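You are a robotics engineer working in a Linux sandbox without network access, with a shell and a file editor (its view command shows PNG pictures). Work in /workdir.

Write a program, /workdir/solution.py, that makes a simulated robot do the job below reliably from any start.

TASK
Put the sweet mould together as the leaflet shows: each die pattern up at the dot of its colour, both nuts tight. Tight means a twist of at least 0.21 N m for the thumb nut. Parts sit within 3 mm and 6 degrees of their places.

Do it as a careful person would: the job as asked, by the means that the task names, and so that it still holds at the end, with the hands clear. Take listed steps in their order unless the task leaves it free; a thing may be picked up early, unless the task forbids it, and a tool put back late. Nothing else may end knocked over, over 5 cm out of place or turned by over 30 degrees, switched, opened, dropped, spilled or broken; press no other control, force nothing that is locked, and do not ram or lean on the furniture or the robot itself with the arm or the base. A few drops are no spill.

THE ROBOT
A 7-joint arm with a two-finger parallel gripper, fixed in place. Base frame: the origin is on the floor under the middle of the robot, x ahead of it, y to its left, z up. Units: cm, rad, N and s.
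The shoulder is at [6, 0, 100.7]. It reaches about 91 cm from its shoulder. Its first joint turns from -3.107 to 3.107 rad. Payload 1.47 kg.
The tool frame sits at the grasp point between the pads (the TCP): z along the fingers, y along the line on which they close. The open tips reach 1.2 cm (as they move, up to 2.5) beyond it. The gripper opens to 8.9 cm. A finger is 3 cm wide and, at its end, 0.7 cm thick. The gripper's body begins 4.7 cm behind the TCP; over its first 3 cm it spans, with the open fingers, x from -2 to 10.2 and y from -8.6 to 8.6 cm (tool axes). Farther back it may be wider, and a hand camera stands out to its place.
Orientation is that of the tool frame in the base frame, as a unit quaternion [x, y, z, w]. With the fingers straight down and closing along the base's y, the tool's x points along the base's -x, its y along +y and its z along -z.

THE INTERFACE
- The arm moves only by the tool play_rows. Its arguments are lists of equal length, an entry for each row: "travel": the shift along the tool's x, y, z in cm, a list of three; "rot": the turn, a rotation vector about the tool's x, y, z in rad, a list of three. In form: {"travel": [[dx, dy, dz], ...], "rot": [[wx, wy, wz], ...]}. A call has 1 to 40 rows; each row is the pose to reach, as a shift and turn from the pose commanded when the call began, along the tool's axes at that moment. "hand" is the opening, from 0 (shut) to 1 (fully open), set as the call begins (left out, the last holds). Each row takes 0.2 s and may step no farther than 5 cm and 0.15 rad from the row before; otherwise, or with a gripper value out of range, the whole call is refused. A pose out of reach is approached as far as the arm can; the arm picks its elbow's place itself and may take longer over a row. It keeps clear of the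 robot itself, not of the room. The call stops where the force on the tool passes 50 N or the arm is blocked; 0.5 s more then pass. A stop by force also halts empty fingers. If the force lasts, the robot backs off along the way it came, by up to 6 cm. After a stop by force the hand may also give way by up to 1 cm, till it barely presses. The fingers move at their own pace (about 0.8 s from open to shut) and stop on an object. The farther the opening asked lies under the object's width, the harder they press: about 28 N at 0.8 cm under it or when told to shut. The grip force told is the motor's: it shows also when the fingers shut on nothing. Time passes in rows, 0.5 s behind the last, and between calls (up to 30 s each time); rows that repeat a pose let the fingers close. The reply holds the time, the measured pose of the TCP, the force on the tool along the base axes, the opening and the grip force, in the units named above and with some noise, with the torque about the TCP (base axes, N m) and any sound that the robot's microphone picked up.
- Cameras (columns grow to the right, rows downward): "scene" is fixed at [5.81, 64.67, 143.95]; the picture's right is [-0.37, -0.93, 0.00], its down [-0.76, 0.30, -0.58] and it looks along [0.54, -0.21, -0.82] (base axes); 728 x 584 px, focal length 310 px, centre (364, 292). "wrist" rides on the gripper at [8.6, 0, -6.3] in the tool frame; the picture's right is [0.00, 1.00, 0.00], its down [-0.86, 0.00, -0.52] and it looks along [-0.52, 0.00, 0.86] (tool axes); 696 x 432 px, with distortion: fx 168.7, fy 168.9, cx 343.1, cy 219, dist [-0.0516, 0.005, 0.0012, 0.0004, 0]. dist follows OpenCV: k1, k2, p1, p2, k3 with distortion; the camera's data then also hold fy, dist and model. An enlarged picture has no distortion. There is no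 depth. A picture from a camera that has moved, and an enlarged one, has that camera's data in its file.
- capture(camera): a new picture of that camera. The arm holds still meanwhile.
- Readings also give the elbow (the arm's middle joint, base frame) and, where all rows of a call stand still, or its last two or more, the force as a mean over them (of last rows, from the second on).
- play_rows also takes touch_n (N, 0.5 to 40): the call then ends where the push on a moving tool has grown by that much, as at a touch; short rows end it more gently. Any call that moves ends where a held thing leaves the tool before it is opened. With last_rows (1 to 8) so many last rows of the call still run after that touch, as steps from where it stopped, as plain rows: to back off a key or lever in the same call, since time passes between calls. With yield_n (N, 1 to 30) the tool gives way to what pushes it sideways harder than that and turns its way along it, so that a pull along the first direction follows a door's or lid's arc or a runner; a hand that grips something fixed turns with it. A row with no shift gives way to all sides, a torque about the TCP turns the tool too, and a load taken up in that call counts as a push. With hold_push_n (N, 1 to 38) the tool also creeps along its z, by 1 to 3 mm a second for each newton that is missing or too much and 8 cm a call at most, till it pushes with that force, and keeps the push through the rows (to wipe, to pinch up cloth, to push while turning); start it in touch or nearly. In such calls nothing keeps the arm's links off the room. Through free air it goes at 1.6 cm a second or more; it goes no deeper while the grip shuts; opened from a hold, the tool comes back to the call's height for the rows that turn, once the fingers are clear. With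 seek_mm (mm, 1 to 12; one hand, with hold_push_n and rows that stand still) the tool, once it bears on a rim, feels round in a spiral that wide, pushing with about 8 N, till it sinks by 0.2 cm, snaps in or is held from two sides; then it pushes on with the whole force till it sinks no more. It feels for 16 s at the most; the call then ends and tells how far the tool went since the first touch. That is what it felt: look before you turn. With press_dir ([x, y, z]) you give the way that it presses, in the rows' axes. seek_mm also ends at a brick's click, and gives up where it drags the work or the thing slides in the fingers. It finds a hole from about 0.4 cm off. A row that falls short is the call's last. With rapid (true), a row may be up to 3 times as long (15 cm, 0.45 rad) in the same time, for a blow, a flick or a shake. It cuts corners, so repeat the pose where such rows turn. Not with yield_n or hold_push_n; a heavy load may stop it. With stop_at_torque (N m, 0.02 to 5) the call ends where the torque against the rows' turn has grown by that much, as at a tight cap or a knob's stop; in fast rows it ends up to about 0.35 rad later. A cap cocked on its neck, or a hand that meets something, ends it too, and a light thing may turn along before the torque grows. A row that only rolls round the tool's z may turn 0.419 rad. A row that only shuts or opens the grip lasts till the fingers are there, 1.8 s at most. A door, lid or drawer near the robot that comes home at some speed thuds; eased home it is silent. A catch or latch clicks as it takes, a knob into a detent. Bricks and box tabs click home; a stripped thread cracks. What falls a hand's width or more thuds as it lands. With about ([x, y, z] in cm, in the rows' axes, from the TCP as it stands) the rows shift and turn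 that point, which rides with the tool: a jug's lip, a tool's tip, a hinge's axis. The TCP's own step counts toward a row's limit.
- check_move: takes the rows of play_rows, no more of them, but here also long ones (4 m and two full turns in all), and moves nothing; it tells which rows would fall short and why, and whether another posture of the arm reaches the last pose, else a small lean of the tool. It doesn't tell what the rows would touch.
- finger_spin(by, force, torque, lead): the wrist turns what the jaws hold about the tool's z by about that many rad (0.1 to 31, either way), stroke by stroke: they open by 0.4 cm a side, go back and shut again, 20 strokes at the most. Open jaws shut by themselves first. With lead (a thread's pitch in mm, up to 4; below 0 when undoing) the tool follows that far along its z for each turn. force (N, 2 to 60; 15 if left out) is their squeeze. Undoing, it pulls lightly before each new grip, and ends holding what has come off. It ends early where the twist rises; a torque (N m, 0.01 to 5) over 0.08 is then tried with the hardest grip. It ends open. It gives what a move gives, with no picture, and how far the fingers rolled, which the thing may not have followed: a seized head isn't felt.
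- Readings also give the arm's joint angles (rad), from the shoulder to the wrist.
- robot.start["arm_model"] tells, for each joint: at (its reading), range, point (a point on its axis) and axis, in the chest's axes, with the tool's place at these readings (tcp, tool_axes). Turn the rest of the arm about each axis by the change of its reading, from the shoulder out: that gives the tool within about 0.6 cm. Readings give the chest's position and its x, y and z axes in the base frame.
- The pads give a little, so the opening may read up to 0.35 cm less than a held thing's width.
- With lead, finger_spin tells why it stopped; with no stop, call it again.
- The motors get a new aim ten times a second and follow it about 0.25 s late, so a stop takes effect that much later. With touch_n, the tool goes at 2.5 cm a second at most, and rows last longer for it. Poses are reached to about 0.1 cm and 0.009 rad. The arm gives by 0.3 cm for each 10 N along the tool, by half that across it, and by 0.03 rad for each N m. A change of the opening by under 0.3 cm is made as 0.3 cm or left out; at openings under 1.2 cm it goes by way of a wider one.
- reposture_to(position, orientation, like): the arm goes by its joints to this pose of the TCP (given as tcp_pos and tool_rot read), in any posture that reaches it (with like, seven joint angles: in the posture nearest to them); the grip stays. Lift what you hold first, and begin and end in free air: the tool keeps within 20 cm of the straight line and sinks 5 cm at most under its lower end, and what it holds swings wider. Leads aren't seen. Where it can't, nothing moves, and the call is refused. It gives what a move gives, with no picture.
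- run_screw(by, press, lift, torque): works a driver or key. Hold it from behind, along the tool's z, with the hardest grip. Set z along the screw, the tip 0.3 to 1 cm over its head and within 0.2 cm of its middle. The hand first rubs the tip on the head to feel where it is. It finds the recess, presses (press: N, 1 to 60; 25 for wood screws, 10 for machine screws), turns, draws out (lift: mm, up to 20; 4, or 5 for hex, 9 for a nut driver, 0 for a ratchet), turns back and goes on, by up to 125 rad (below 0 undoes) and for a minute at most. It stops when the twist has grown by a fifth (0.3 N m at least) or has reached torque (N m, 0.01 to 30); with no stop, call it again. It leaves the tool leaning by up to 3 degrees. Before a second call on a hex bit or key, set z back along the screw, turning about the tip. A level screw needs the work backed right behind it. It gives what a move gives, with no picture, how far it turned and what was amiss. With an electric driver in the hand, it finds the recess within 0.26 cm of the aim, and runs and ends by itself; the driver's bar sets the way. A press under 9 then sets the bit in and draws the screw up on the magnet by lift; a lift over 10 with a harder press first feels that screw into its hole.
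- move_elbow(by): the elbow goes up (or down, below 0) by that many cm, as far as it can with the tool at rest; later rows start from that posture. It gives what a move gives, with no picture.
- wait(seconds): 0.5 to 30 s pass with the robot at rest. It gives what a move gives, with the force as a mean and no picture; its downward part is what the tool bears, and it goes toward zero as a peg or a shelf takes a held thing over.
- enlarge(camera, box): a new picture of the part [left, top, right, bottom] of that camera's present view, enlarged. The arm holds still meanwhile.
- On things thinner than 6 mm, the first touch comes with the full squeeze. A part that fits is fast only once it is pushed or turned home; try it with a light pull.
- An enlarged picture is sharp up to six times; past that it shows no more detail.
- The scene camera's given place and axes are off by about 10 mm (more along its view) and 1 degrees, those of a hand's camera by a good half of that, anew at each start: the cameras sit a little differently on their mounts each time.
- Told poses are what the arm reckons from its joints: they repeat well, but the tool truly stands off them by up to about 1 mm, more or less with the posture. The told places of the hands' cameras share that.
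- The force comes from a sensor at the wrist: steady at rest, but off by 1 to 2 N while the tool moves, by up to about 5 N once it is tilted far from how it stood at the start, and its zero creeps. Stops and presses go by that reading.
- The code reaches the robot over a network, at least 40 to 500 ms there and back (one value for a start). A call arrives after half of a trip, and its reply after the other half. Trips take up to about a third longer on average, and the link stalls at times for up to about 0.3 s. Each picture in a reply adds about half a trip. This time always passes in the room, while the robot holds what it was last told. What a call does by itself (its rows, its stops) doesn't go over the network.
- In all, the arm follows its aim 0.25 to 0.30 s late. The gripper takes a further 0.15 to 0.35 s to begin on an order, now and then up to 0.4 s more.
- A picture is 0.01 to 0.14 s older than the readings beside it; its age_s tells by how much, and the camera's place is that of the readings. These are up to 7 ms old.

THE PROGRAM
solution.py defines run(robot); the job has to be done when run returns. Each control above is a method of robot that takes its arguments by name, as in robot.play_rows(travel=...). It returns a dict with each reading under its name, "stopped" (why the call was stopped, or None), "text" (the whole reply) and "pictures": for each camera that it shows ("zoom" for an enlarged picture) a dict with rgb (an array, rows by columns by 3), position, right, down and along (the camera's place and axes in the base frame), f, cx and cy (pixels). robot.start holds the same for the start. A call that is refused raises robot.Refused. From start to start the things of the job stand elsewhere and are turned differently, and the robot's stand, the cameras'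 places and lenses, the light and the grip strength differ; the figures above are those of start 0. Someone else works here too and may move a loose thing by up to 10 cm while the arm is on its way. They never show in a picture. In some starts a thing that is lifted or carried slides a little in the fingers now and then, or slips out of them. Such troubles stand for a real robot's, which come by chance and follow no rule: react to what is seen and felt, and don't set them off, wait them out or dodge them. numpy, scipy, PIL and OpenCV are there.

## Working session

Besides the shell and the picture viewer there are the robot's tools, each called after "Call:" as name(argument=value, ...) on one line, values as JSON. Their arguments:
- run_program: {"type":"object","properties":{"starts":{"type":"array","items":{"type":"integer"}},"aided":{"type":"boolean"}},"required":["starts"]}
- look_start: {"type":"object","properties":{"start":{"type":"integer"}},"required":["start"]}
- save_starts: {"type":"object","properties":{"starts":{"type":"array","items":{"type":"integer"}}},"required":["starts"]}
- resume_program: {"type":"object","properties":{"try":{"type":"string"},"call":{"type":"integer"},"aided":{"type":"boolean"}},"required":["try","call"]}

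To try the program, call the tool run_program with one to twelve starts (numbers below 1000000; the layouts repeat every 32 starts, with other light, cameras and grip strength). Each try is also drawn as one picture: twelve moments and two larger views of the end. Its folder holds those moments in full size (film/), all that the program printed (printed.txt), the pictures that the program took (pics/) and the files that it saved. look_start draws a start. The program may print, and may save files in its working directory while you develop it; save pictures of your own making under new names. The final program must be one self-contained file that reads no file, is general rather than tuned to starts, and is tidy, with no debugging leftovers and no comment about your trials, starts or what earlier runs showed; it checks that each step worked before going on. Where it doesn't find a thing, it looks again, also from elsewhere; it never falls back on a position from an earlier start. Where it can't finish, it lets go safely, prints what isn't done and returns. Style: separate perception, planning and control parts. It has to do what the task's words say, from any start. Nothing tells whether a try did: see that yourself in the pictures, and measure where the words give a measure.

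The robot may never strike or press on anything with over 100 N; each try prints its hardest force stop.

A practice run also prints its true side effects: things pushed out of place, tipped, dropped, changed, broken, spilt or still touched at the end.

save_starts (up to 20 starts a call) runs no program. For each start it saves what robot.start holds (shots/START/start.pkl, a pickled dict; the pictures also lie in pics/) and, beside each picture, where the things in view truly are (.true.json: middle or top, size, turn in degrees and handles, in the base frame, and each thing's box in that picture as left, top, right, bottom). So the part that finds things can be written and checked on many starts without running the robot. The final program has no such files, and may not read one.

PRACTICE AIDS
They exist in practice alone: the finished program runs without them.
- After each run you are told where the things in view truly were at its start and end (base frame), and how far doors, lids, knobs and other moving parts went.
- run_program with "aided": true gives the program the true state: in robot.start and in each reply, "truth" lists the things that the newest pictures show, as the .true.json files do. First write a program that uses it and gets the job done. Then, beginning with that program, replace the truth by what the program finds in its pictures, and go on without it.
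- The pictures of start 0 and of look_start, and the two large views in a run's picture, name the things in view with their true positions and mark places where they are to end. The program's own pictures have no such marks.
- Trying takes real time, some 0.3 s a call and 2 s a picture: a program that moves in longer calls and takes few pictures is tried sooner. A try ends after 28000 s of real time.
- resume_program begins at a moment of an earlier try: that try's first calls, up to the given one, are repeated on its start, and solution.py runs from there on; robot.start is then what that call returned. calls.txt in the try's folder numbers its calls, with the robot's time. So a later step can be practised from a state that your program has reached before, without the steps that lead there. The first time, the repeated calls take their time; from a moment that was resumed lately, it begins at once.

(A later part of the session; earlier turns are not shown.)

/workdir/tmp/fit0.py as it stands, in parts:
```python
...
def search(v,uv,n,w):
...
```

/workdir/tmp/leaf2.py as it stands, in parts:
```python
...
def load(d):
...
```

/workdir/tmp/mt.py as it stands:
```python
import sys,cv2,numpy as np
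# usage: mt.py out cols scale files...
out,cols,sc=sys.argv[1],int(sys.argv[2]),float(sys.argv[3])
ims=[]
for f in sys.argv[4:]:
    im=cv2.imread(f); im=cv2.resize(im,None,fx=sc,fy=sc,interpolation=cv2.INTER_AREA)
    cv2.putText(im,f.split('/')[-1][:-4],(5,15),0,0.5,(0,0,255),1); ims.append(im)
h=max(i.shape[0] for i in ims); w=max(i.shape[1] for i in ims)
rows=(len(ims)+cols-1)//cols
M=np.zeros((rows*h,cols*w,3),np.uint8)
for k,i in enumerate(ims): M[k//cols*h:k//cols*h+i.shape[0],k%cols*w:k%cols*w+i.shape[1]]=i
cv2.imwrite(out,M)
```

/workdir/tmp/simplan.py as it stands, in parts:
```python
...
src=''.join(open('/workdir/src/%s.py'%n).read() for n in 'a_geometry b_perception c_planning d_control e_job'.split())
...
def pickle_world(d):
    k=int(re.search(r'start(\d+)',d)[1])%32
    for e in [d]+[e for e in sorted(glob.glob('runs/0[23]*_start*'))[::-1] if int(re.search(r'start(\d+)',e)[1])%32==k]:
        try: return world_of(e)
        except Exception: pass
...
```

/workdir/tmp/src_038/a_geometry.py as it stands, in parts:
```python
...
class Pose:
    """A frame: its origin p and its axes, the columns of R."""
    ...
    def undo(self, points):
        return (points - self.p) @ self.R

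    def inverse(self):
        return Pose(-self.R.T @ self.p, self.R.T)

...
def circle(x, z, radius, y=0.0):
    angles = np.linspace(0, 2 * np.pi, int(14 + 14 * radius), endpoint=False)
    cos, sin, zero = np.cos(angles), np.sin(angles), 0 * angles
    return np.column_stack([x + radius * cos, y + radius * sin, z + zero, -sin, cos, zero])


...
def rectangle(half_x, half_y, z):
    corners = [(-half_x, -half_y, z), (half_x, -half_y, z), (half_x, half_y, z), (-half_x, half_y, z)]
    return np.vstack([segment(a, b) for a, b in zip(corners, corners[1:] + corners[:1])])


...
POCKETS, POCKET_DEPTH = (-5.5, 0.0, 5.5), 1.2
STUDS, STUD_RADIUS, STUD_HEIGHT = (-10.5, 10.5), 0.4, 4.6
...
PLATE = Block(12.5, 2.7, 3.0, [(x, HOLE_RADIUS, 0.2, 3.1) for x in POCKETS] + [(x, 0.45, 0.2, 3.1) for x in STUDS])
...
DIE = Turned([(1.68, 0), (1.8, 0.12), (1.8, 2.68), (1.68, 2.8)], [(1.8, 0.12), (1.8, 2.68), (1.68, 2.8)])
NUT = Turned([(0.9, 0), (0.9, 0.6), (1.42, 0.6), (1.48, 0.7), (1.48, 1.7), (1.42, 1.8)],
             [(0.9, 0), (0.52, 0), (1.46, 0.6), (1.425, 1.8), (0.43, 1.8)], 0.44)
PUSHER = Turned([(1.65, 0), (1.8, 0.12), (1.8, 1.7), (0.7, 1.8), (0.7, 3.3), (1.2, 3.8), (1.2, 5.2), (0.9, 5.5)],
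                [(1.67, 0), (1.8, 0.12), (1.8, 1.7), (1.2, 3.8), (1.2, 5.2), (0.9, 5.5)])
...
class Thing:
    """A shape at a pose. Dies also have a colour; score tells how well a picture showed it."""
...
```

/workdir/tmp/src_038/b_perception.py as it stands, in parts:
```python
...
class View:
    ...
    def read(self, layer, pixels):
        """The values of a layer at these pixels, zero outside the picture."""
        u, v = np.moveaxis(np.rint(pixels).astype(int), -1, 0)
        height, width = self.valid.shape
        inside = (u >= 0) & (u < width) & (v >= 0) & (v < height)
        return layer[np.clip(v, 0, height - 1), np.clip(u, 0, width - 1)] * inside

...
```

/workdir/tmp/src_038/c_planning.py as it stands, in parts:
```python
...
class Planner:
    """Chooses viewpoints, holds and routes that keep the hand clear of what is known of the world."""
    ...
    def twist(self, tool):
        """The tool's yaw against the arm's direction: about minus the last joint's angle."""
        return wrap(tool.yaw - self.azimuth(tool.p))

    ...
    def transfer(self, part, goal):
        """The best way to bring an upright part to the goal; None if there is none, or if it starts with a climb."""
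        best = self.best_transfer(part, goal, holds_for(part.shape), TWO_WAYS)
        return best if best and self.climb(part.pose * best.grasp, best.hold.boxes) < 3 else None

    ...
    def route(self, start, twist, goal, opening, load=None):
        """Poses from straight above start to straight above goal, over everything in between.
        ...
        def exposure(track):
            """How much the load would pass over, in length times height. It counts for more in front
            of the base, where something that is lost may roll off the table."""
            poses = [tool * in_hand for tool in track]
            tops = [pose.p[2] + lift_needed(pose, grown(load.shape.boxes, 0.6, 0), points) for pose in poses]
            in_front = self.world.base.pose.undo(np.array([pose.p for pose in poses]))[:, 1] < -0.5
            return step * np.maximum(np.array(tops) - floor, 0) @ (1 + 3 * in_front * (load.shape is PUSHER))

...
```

Call:
run_program(starts=[256,258,260,264], aided=true)

```text
start 256: the program ran to its end; ended at 3086 s after 1366 calls; force stops 0; side effects: none; picture: runs/039_start256/film.png
truly, at the start (base frame, cm): pink die middle [15.1, 68.2, 75.4], turned 107.0 degrees; green die middle [19.3, 60.4, 75.4], turned 157.0 degrees; yellow die middle [27.2, 77.0, 75.4], turned 145.0 degrees; mould plate middle [50.9, 53.1, 75.5], turned -45.0 degrees; wooden pusher middle [28.9, 42.5, 76.8], turned 39.0 degrees; wooden pusher middle [46.5, 30.4, 76.8], turned 79.0 degrees; wooden pusher middle [62.0, 21.6, 76.8], turned 124.0 degrees; thumb nut middle [50.5, 36.0, 74.9], turned -123.0 degrees; thumb nut middle [54.9, 26.7, 74.9], turned 144.0 degrees
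truly, at the end (base frame, cm): pink die middle [38.3, 55.3, 77.0], turned 79.0 degrees; green die middle [42.2, 51.4, 77.0], turned 124.0 degrees; yellow die middle [46.1, 47.6, 77.0], turned 115.0 degrees; mould plate middle [42.2, 51.4, 78.3], turned -45.0 degrees; wooden pusher middle [28.9, 42.5, 76.8], turned 39.0 degrees; wooden pusher middle [46.5, 30.4, 76.8], turned 79.0 degrees; wooden pusher middle [62.0, 21.6, 76.8], turned 124.0 degrees; thumb nut middle [34.8, 58.8, 80.7], turned 156.0 degrees
fitting the green die: it isn't where it was
putting on thumb nut 1: dropped on purpose
putting on thumb nut 2: it can't be found
putting on thumb nut 2: it can't be found
putting on thumb nut 2: it can't be found
putting on thumb nut 2: it can't be found
putting on thumb nut 2: it can't be found
putting on thumb nut 2: it can't be found
putting on thumb nut 2: it can't be found
putting on thumb nut 2: it can't be found
putting on thumb nut 2: it can't be found
putting on thumb nut 2: it can't be found
putting on thumb nut 2: it can't be found
putting on thumb nut 2: it can't be found
Not done: putting on thumb nut 2, and the steps after it.

start 258: the program ran to its end; ended at 2313 s after 1025 calls; force stops 0; side effects: none; picture: runs/039_start258/film.png
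truly, at the start (base frame, cm): pink die middle [52.0, 52.1, 75.4], turned 113.0 degrees; green die middle [50.2, 44.6, 75.4], turned -114.0 degrees; yellow die middle [63.1, 40.6, 75.4], turned -18.0 degrees; mould plate middle [46.9, 23.0, 75.5], turned -101.0 degrees; wooden pusher middle [60.2, -10.2, 76.8], turned 25.0 degrees; wooden pusher middle [60.2, 0.5, 76.8], turned -58.0 degrees; wooden pusher middle [46.6, 4.8, 76.8], turned -31.0 degrees; thumb nut middle [51.7, -6.7, 74.9], turned -15.0 degrees; thumb nut middle [52.0, -11.9, 74.9], turned 90.0 degrees; bamboo posy middle [53.2, -37.5, 79.1], turned -35.0 degrees; wooden pedestal middle [51.2, -49.5, 76.4], turned -76.0 degrees; offering dish middle [65.2, -44.5, 75.3], turned -99.0 degrees
truly, at the end (base frame, cm): mould plate middle [61.2, 21.5, 78.3], turned -90.0 degrees; wooden pusher middle [61.3, 16.1, 81.1], turned 13.0 degrees; wooden pusher middle [61.2, 21.5, 81.1], turned -44.0 degrees; wooden pusher middle [61.2, 27.1, 81.1], turned -16.0 degrees; thumb nut middle [61.2, 32.0, 80.7], turned 61.0 degrees; thumb nut middle [61.2, 11.0, 80.7], turned -137.0 degrees; mould leaflet middle [83.9, 13.4, 87.3], turned -75.0 degrees
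putting on thumb nut 1: dropped on purpose
putting on thumb nut 2: dropped on purpose
fitting pusher 1: dropped on purpose
fitting pusher 2: dropped on purpose
fitting pusher 3: dropped on purpose
Done: the mould is put together.

start 260: the program ran to its end; ended at 3235 s after 1439 calls; force stops 0; side effects: none; picture: runs/039_start260/film.png
truly, at the start (base frame, cm): pink die middle [-1.7, 67.1, 75.4], turned -95.0 degrees; green die middle [7.5, 63.7, 75.4], turned 73.0 degrees; yellow die middle [17.6, 78.7, 75.4], turned -160.0 degrees; mould plate middle [18.2, 48.9, 75.5], turned 124.0 degrees; wooden pusher middle [55.5, 31.1, 76.8], turned -172.0 degrees; wooden pusher middle [30.8, 34.0, 76.8], turned -173.0 degrees; wooden pusher middle [55.6, 41.8, 76.8], turned 158.0 degrees; thumb nut middle [41.3, 37.0, 74.9], turned -16.0 degrees; thumb nut middle [47.1, 23.9, 74.9], turned -76.0 degrees; bamboo posy middle [67.7, 7.6, 79.1], turned 10.0 degrees
truly, at the end (base frame, cm): mould plate middle [31.6, 54.9, 78.3], turned 135.0 degrees; wooden pusher middle [35.5, 51.1, 81.1], turned -172.0 degrees; wooden pusher middle [31.5, 54.9, 81.1], turned 72.0 degrees; wooden pusher middle [27.6, 58.9, 81.1], turned -173.0 degrees; thumb nut middle [24.2, 62.4, 80.7], turned -152.0 degrees; thumb nut middle [39.0, 47.5, 80.7], turned -35.0 degrees
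fitting the green die: the arm was stopped: stopped in row 5: the held thing left the tool; the commanded pose is now the measured one
fitting the yellow die: it isn't where it was
putting on thumb nut 1: dropped on purpose
putting on thumb nut 1: the arm was stopped: stopped in row 11: the held thing left the tool; the commanded pose is now the measured one
putting on thumb nut 2: dropped on purpose
fitting pusher 1: dropped on purpose
fitting pusher 2: dropped on purpose
fitting pusher 3: dropped on purpose
Done: the mould is put together.

start 264: the program ran to its end; ended at 2334 s after 1211 calls; force stops 0; side effects: none; picture: runs/039_start264/film.png
truly, at the start (base frame, cm): pink die middle [12.7, 55.5, 75.4], turned 28.0 degrees; green die middle [20.8, 47.4, 75.4], turned -45.0 degrees; yellow die middle [27.3, 67.2, 75.4], turned 42.0 degrees; mould plate middle [34.3, 38.2, 75.5], turned -43.0 degrees; wooden pusher middle [43.5, 58.1, 76.8], turned -35.0 degrees; wooden pusher middle [56.5, 23.1, 76.8], turned -7.0 degrees; wooden pusher middle [54.2, 44.6, 76.8], turned -121.0 degrees; thumb nut middle [36.9, 25.6, 74.9], turned 90.0 degrees; thumb nut middle [47.6, 27.7, 74.9], turned 31.0 degrees; bamboo posy middle [74.7, 0.5, 79.1], turned 10.0 degrees
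truly, at the end (base frame, cm): mould plate middle [38.7, 47.9, 78.3], turned -45.0 degrees; wooden pusher middle [34.8, 51.8, 81.1], turned -102.0 degrees; wooden pusher middle [42.6, 44.0, 81.1], turned 169.0 degrees; wooden pusher middle [38.7, 47.8, 81.1], turned -29.0 degrees; thumb nut middle [31.3, 55.3, 80.7], turned 66.0 degrees; thumb nut middle [46.1, 40.4, 80.7], turned 44.0 degrees
fitting the pink die: it isn't where it was
fitting the yellow die: the arm was stopped: stopped in row 14: the held thing left the tool; the commanded pose is now the measured one
putting on thumb nut 1: dropped on purpose
putting on thumb nut 2: dropped on purpose
fitting pusher 1: dropped on purpose
fitting pusher 2: dropped on purpose
fitting pusher 3: dropped on purpose
Done: the mould is put together.
```

```bash
cd /workdir; grep -E "DROP|identify d|changes|stray|survey cpu" runs/039_start256/log.txt | cut -c1-200 | head -40; ls runs/039_start256 | grep changes | head -4
```

```text
  survey cpu 6.2 thumb nut[54.9 26.6]:0.93 thumb nut[50.5 36. ]:0.92 plate[50.9 53.1]:0.91 pink[15.  68.1]:0.89 green[19.2 60.4]:0.89 yellow[27.1 77. ]:0.86 pusher[46.5 30.5]:0.73 pusher[62.  21.6]:0.
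  survey cpu 6.2 thumb nut[50.5 36. ]:0.94 plate[50.9 53.1]:0.92 thumb nut[54.9 26.6]:0.90 green[12.8 65.3]:0.89 yellow[27.1 77.1]:0.86 pusher[46.5 30.5]:0.70 pusher[62.  21.6]:0.69 pusher[28.8 42.5]:
  identify d016_identify cpu 8.6 guess [12.832 65.322 75.376] 0.89 lean 0 -> [12.83  65.316 75.376] 0.88 lean 0 truth-err [-0.07  0.02 -0.02] tilt 0
  changes d017_changes [19.  61.2] [12.2 66.4] [86.6  8.2] [-11.7  59.7] [21.2 43.9]
DROP thumb nut [-10.661  -2.94    8.704] goal [-10.487  -0.005   6.613]
  survey cpu 12.2 thumb nut[54.8 26.7]:0.93 pusher[46.6 30.5]:0.77 pusher[28.7 42.5]:0.72 pusher[62.  21.6]:0.72
  changes d045_changes [51.  36.2] [-22.5  44.5] [-2.2 61.2] [-15.4  50.6] [47.6 51.2]
  identify d046_identify cpu 11.0 guess [34.672 58.87  81.426] 0.00 lean 0 -> NO -0.01 truth-err [-20.23  32.17   6.53] tilt 0
   stray [47.739 38.479 75.438] 0.31
   stray [45.263 47.147 80.387] 0.34
  identify d047_identify cpu 11.1 guess [45.263 47.147 80.387] 0.34 lean 124 -> NO -0.01 truth-err [-9.64 20.45  5.49] tilt 0
   stray [49.011 47.764 75.443] 0.27
   stray [65.408 50.788 75.166] 0.37
  identify d048_identify cpu 10.9 guess [65.408 50.788 75.166] 0.37 lean 83 -> NO -0.28 truth-err [10.51 24.09  0.27] tilt 0
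   stray [71.632 30.094 79.524] 0.17
   stray [66.146 24.67  79.558] 0.14
  survey cpu 8.8 pusher[46.6 30.5]:0.75 pusher[28.8 42.5]:0.70 pusher[62.  21.6]:0.69
  changes d056_changes [35.9 64.2] [55.3 26.6] [50.9 36.2] [86.9  9.6] [-4.1 59.3]
  identify d057_identify cpu 12.9 guess [49.536 44.036 81.426] 0.00 lean 0 -> NO -0.01 truth-err [ 14.74 -14.76   0.73] tilt 0
   stray [34.529 62.251 75.322] 0.47
  identify d058_identify cpu 11.7 guess [34.529 62.251 75.322] 0.47 lean 61 -> NO -0.13 truth-err [-0.27  3.45 -5.38] tilt 0
   stray [50.701 26.234 79.567] 0.14
   stray [47.926 38.525 75.341] 0.33
   stray [44.163 45.715 79.242] 0.38
  identify d059_identify cpu 10.8 guess [44.163 45.715 79.242] 0.38 lean 64 -> NO -0.03 truth-err [  9.36 -13.09  -1.46] tilt 0
   stray [57.907 23.389 79.935] 0.49
  identify d060_identify cpu 11.2 guess [57.907 23.389 79.935] 0.49 lean 168 -> NO 0.02 truth-err [ 23.11 -35.41  -0.76] tilt 0
   stray [52.98  45.037 75.404] 0.25
  survey cpu 11.4 pusher[46.6 30.5]:0.75 pusher[28.8 42.5]:0.72 pusher[61.9 21.6]:0.69
  changes d061_changes [35.9 63.9] [55.1 26.6] [-22.6  44.9] [50.7 36.2] [-15.8  50.8]
  identify d062_identify cpu 13.9 guess [49.536 44.036 81.426] 0.00 lean 0 -> NO -0.00 truth-err [ 14.74 -14.76   0.73] tilt 0
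   stray [34.715 59.136 79.619] 0.53
  identify d063_identify cpu 12.1 guess [34.715 59.136 79.619] 0.53 lean 10 -> NO -0.23 truth-err [-0.08  0.34 -1.08] tilt 0
   stray [53.151 25.235 75.536] 0.14
   stray [48.256 38.681 75.569] 0.27
   stray [45.391 47.278 79.827] 0.35
  identify d064_identify cpu 11.7 guess [45.391 47.278 79.827] 0.35 lean 135 -> NO -0.01 truth-err [ 10.59 -11.52  -0.87] tilt 0
   stray [64.68  57.575 75.527] 0.59
  identify d065_identify cpu 12.8 guess [64.68  57.575 75.527] 0.59 lean 131 -> NO -0.29 truth-err [29.88 -1.22 -5.17] tilt 0
   stray [59.891 60.958 76.064] 0.60
d017_changes.jpg
d017_changes.pkl
d045_changes.jpg
d045_changes.pkl
```

```bash
cd /workdir && python3 tmp/mt.py tmp/lost.png 2 0.7 runs/039_start256/d045_changes.jpg runs/039_start256/d056_changes.jpg
```

```text
(no output)
```

View /workdir/tmp/lost.png

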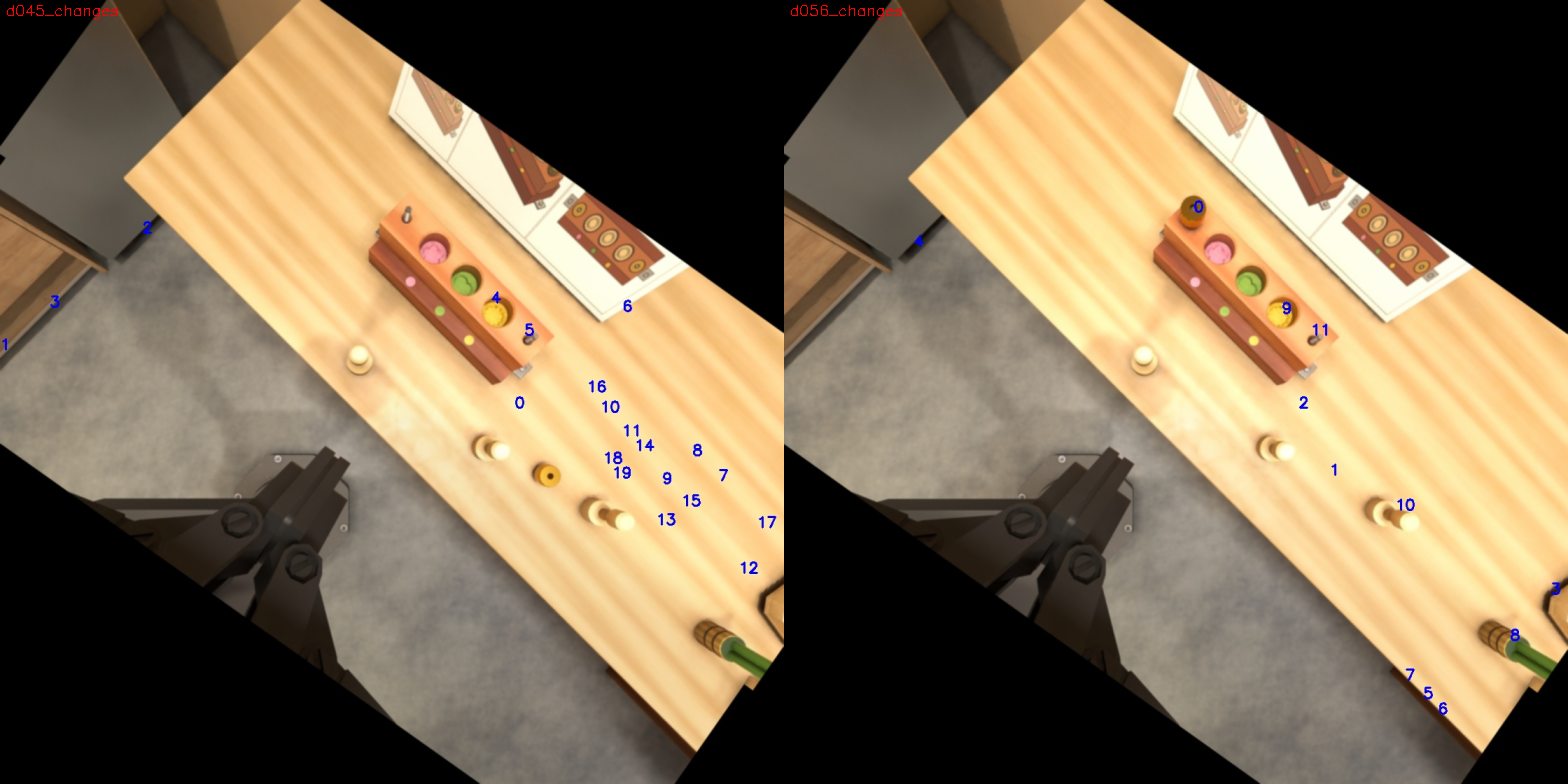

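View /workdir/runs/039_start256/film.png

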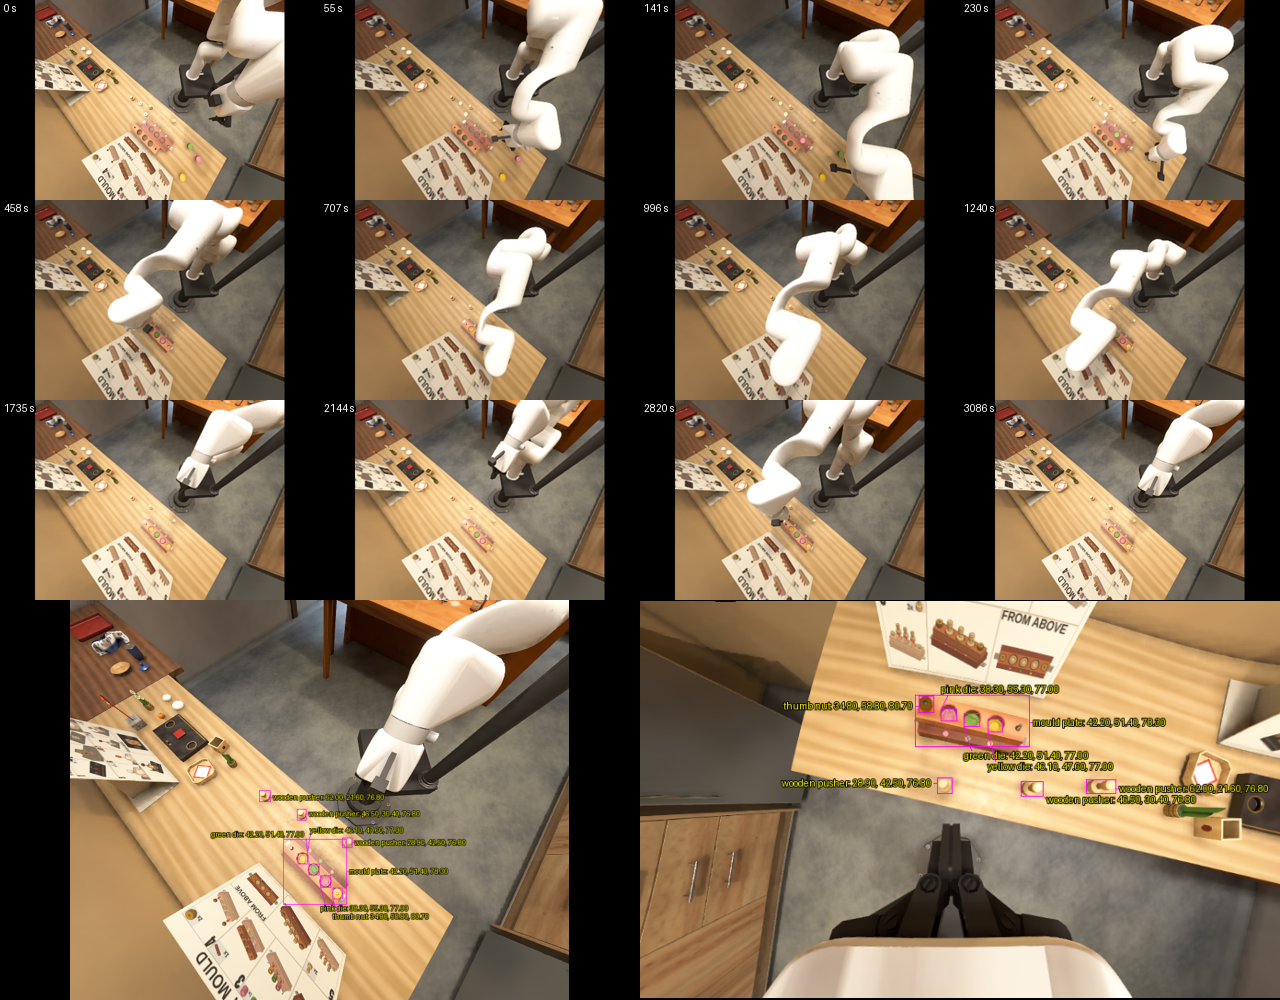

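```bash
cd /workdir && grep -A6 "DROP" runs/039_start256/log.txt | cut -c1-260; python3 - <<'EOF'
import pickle,glob
seen=set()
for f in sorted(glob.glob('runs/039_start256/d*.pkl')):
    d=pickle.load(open(f,'rb'))
    for t in d['truth'] or []:
        if 'nut' in t['name']: seen.add((tuple(t['centre']),t['tilt']))
print(seen)
EOF
```

```text
DROP thumb nut [-10.661  -2.94    8.704] goal [-10.487  -0.005   6.613]
  play ['play', 'rise'] t 375.6 [32.428 56.896 89.597] F [0.7, -0.1, 0.5] Tz -0.01 w 4.08 g 0.1 q7 -1.251  ['heard: thud, thud']
  play ['play', 'set_opening'] t 377.2 [32.428 56.896 89.597] F [0.6, 0.1, 0.4] Tz -0.01 w 0.0 g 13.8 q7 -1.251  []
install MISHAP dropped on purpose
let_go t 377.2
install t 377.2 thumb nut[34.672 58.87  81.426]
route t 377.2
{((34.8, 58.8, 80.7), 0), ((50.5, 36.0, 74.9), 0), ((3.1, 16.2, 6.1), 90), ((54.9, 26.7, 74.9), 0)}
```

```bash
cd /workdir && cat tmp/simplan.py | head -70
```

```text
import os; os.environ['OMP_NUM_THREADS']='1'
import sys,time,glob,re,pickle
sys.path.insert(0,'/workdir/tmp'); sys.path.insert(0,'/workdir')
import importlib.util, types
src=''.join(open('/workdir/src/%s.py'%n).read() for n in 'a_geometry b_perception c_planning d_control e_job'.split())
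S=types.ModuleType('solution'); exec(src,S.__dict__); sys.modules['solution']=S
from leaf2 import *
from multiprocessing import Pool
def world_of(d):
    base,tiles,old=load(d); z=base.pose.p[2]; eye=tiles[0].camera.p
    top=overhead(tiles,z,eye+6*unit((eye-(6,0,0))*(1,1,0)),56)
    w=World(); w.table_z=z; w.base=base; w.leaflet=find_leaflet(top,base,[base])
    plate=find_block(PLATE,top,z,[base,w.leaflet])
    l=[x for x in open(d+'/log.txt') if 'survey cpu' in x][0]
    for n,x,y in re.findall(r'(pink|green|yellow|nut|pusher)\[ *([-\d.]+) +([-\d.]+) *\]',l):
        sh={'nut':NUT,'pusher':PUSHER}.get(n,DIE); w.loose.append(Thing(sh,Pose((float(x),float(y),z)),n if sh is DIE else None))
    w.loose.append(plate)
    w.footholds=list(base.pose.apply(box_corners(BASE.boxes)[0,::2]))+list(w.leaflet.pose.apply([(-15,0,0),(15,0,0)]))+[p.pose.p for p in w.loose]
    cols=re.search(r"\(\('(\w+)', '(\w+)', '(\w+)'",open(d+'/log.txt').read()).groups()
    return w,cols
NM={DIE:'d',PLATE:'P',NUT:'n',PUSHER:'p'}
def sim(w,cols):
    p=Planner(w,np.array([6,0,100.7])); B=w.base.pose; out=[]; cpu=0
    W=[Thing(DIE,B*Pose((x,0,1.6)),c) for x,c in zip(POCKETS,cols)]+[Thing(PLATE,B*Pose((0,0,2.8)))]+[Thing(NUT,B*Pose((x,0,6.55))) for x in STUDS]+[Thing(PUSHER,B*Pose((x,0,4.4))) for x in POCKETS]
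    def carry(part,t):
        st=part.pose*t.grasp
        try:
            home=p.station(p.azimuth(w.base.middle),36); p.route(home,0,st,t.hold.opening)
            r=p.route(st,p.twist(st),t.goal*t.grasp,t.hold.width,part); top='%.0f'%(max(q.p[2] for q in r)-st.p[2])
        except Mishap: top='NOWAY'
        room=room_round(st,t.hold.boxes,w.skin(but=part)); part.pose=t.goal
        return top+('(r%.2f)'%room if room<.9 else '')
    for wanted in W:
        for k in range(4):
            parts=sorted((q for q in w.loose if q.kind==wanted.kind),key=lambda q:np.linalg.norm(q.middle-wanted.middle))
            t0=time.process_time(); part,t=next(((q,t) for q in parts if (t:=p.transfer(q,wanted.pose))),(None,None))
            if t:
                out.append(NM[part.shape]+carry(part,t)); w.loose.remove(part); w.fitted.append(part); break
            t=p.relocation(parts[0]); dt=time.process_time()-t0
            if not t: out.append('FAIL'+NM[parts[0].shape]+str(w.leaflet.pose.undo(parts[0].pose.p)[:2])); w.loose.remove(parts[0]); break
            d=np.linalg.norm(t.goal.p-parts[0].pose.p); lean=np.pi-(parts[0].pose*t.grasp).lean
            out.append('RELOC[%s %.0fcm lean %.2f top %s cpu %.0f]'%(NM[parts[0].shape],d,lean,carry(parts[0],t),dt))
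        else: out.append('LOOP')
        if wanted.shape is NUT and w.fitted[-1].shape is NUT:
            try: out.append('s%.1f'%np.ptp(p.stroke_range(w.fitted[-1],holds_for(NUT)[1])))
            except Mishap: out.append('NOSTROKE')
    return ' '.join(out)
def pickle_world(d):
    k=int(re.search(r'start(\d+)',d)[1])%32
    for e in [d]+[e for e in sorted(glob.glob('runs/0[23]*_start*'))[::-1] if int(re.search(r'start(\d+)',e)[1])%32==k]:
        try: return world_of(e)
        except Exception: pass
def one(d):
    try: w,cols=pickle_world(d)
    except Exception as e: return d+' '+repr(e)
    return d[5:]+' '+sim(w,cols)
D={}
for d in sorted(glob.glob('runs/02[78]_start*')+glob.glob('runs/032_start*')): D[int(re.search(r'start(\d+)',d)[1])%32]=d
if __name__=='__main__':
    K=[int(a) for a in sys.argv[1:]] or sorted(D)
    with Pool(os.cpu_count()) as P:
        for k,l in zip(K,P.imap(one,[D[k] for k in K])): print(k,l,flush=True)
```

```bash
cd /workdir && cat > tmp/nutroute.py <<'EOF'
import sys
exec(open('tmp/simplan.py').read().split("def one(d)")[0])
D={}
for d in sorted(glob.glob('runs/02[78]_start*')+glob.glob('runs/032_start*')): D[int(re.search(r'start(\d+)',d)[1])%32]=d
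S2=types.ModuleType('s2'); exec(src.replace("(load.shape is PUSHER))","(load.shape.radius < 2 and load.shape.height != 2.8))"),S2.__dict__)
def one(d):
    w,cols=pickle_world(d); B=w.base.pose
    w.loose=[q for q in w.loose if q.shape in (NUT,PUSHER)]
    w.fitted=[Thing(DIE,B*Pose((x,0,1.6)),c) for x,c in zip(POCKETS,cols)]+[Thing(PLATE,B*Pose((0,0,2.8)))]
    p=Planner(w,np.array([6,0,100.7])); p2=S2.Planner(w,np.array([6,0,100.7])); out=[]
    for x in STUDS:
        wanted=Thing(NUT,B*Pose((x,0,6.55)))
        parts=sorted((q for q in w.loose if q.kind==wanted.kind),key=lambda q:np.linalg.norm(q.middle-wanted.middle))
        part,t=next(((q,t) for q in parts if (t:=p.transfer(q,wanted.pose))),(None,None))
        if not t: continue
        st=part.pose*t.grasp
        for pl in (p,p2):
            r=pl.route(st,p.twist(st),t.goal*t.grasp,t.hold.width,part)
            P=B.undo(np.array([(q*t.grasp.inverse()).p for q in r])); out.append(P)
        part.pose=t.goal; w.loose.remove(part); w.fitted.append(part)
    return out
if __name__=='__main__':
    K=sorted(D)
    with Pool(os.cpu_count()) as P: R=P.map(one,[D[k] for k in K])
    ims=[]
    for k,out in zip(K,R):
        im=np.full((200,400,3),255,np.uint8); f=lambda p:(int(130+6*p[0]),int(80-6*p[1]))
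        cv2.rectangle(im,f((-12.5,-4.6)),f((12.5,4.6)),(0,0,0)); cv2.putText(im,str(k),(5,20),0,.6,(0,0,0))
        for i,P in enumerate(out):
            for q in P: cv2.circle(im,f(q),int(1+q[2]/2.5),(255,0,0) if i%2==0 else (0,0,255),1)
        ims.append(im)
    cv2.imwrite('tmp/nr.png',np.vstack([np.hstack(ims[i:i+4]) for i in range(0,16,4)]))
EOF
timeout 550 python3 tmp/nutroute.py; nproc
```

```text
2
```

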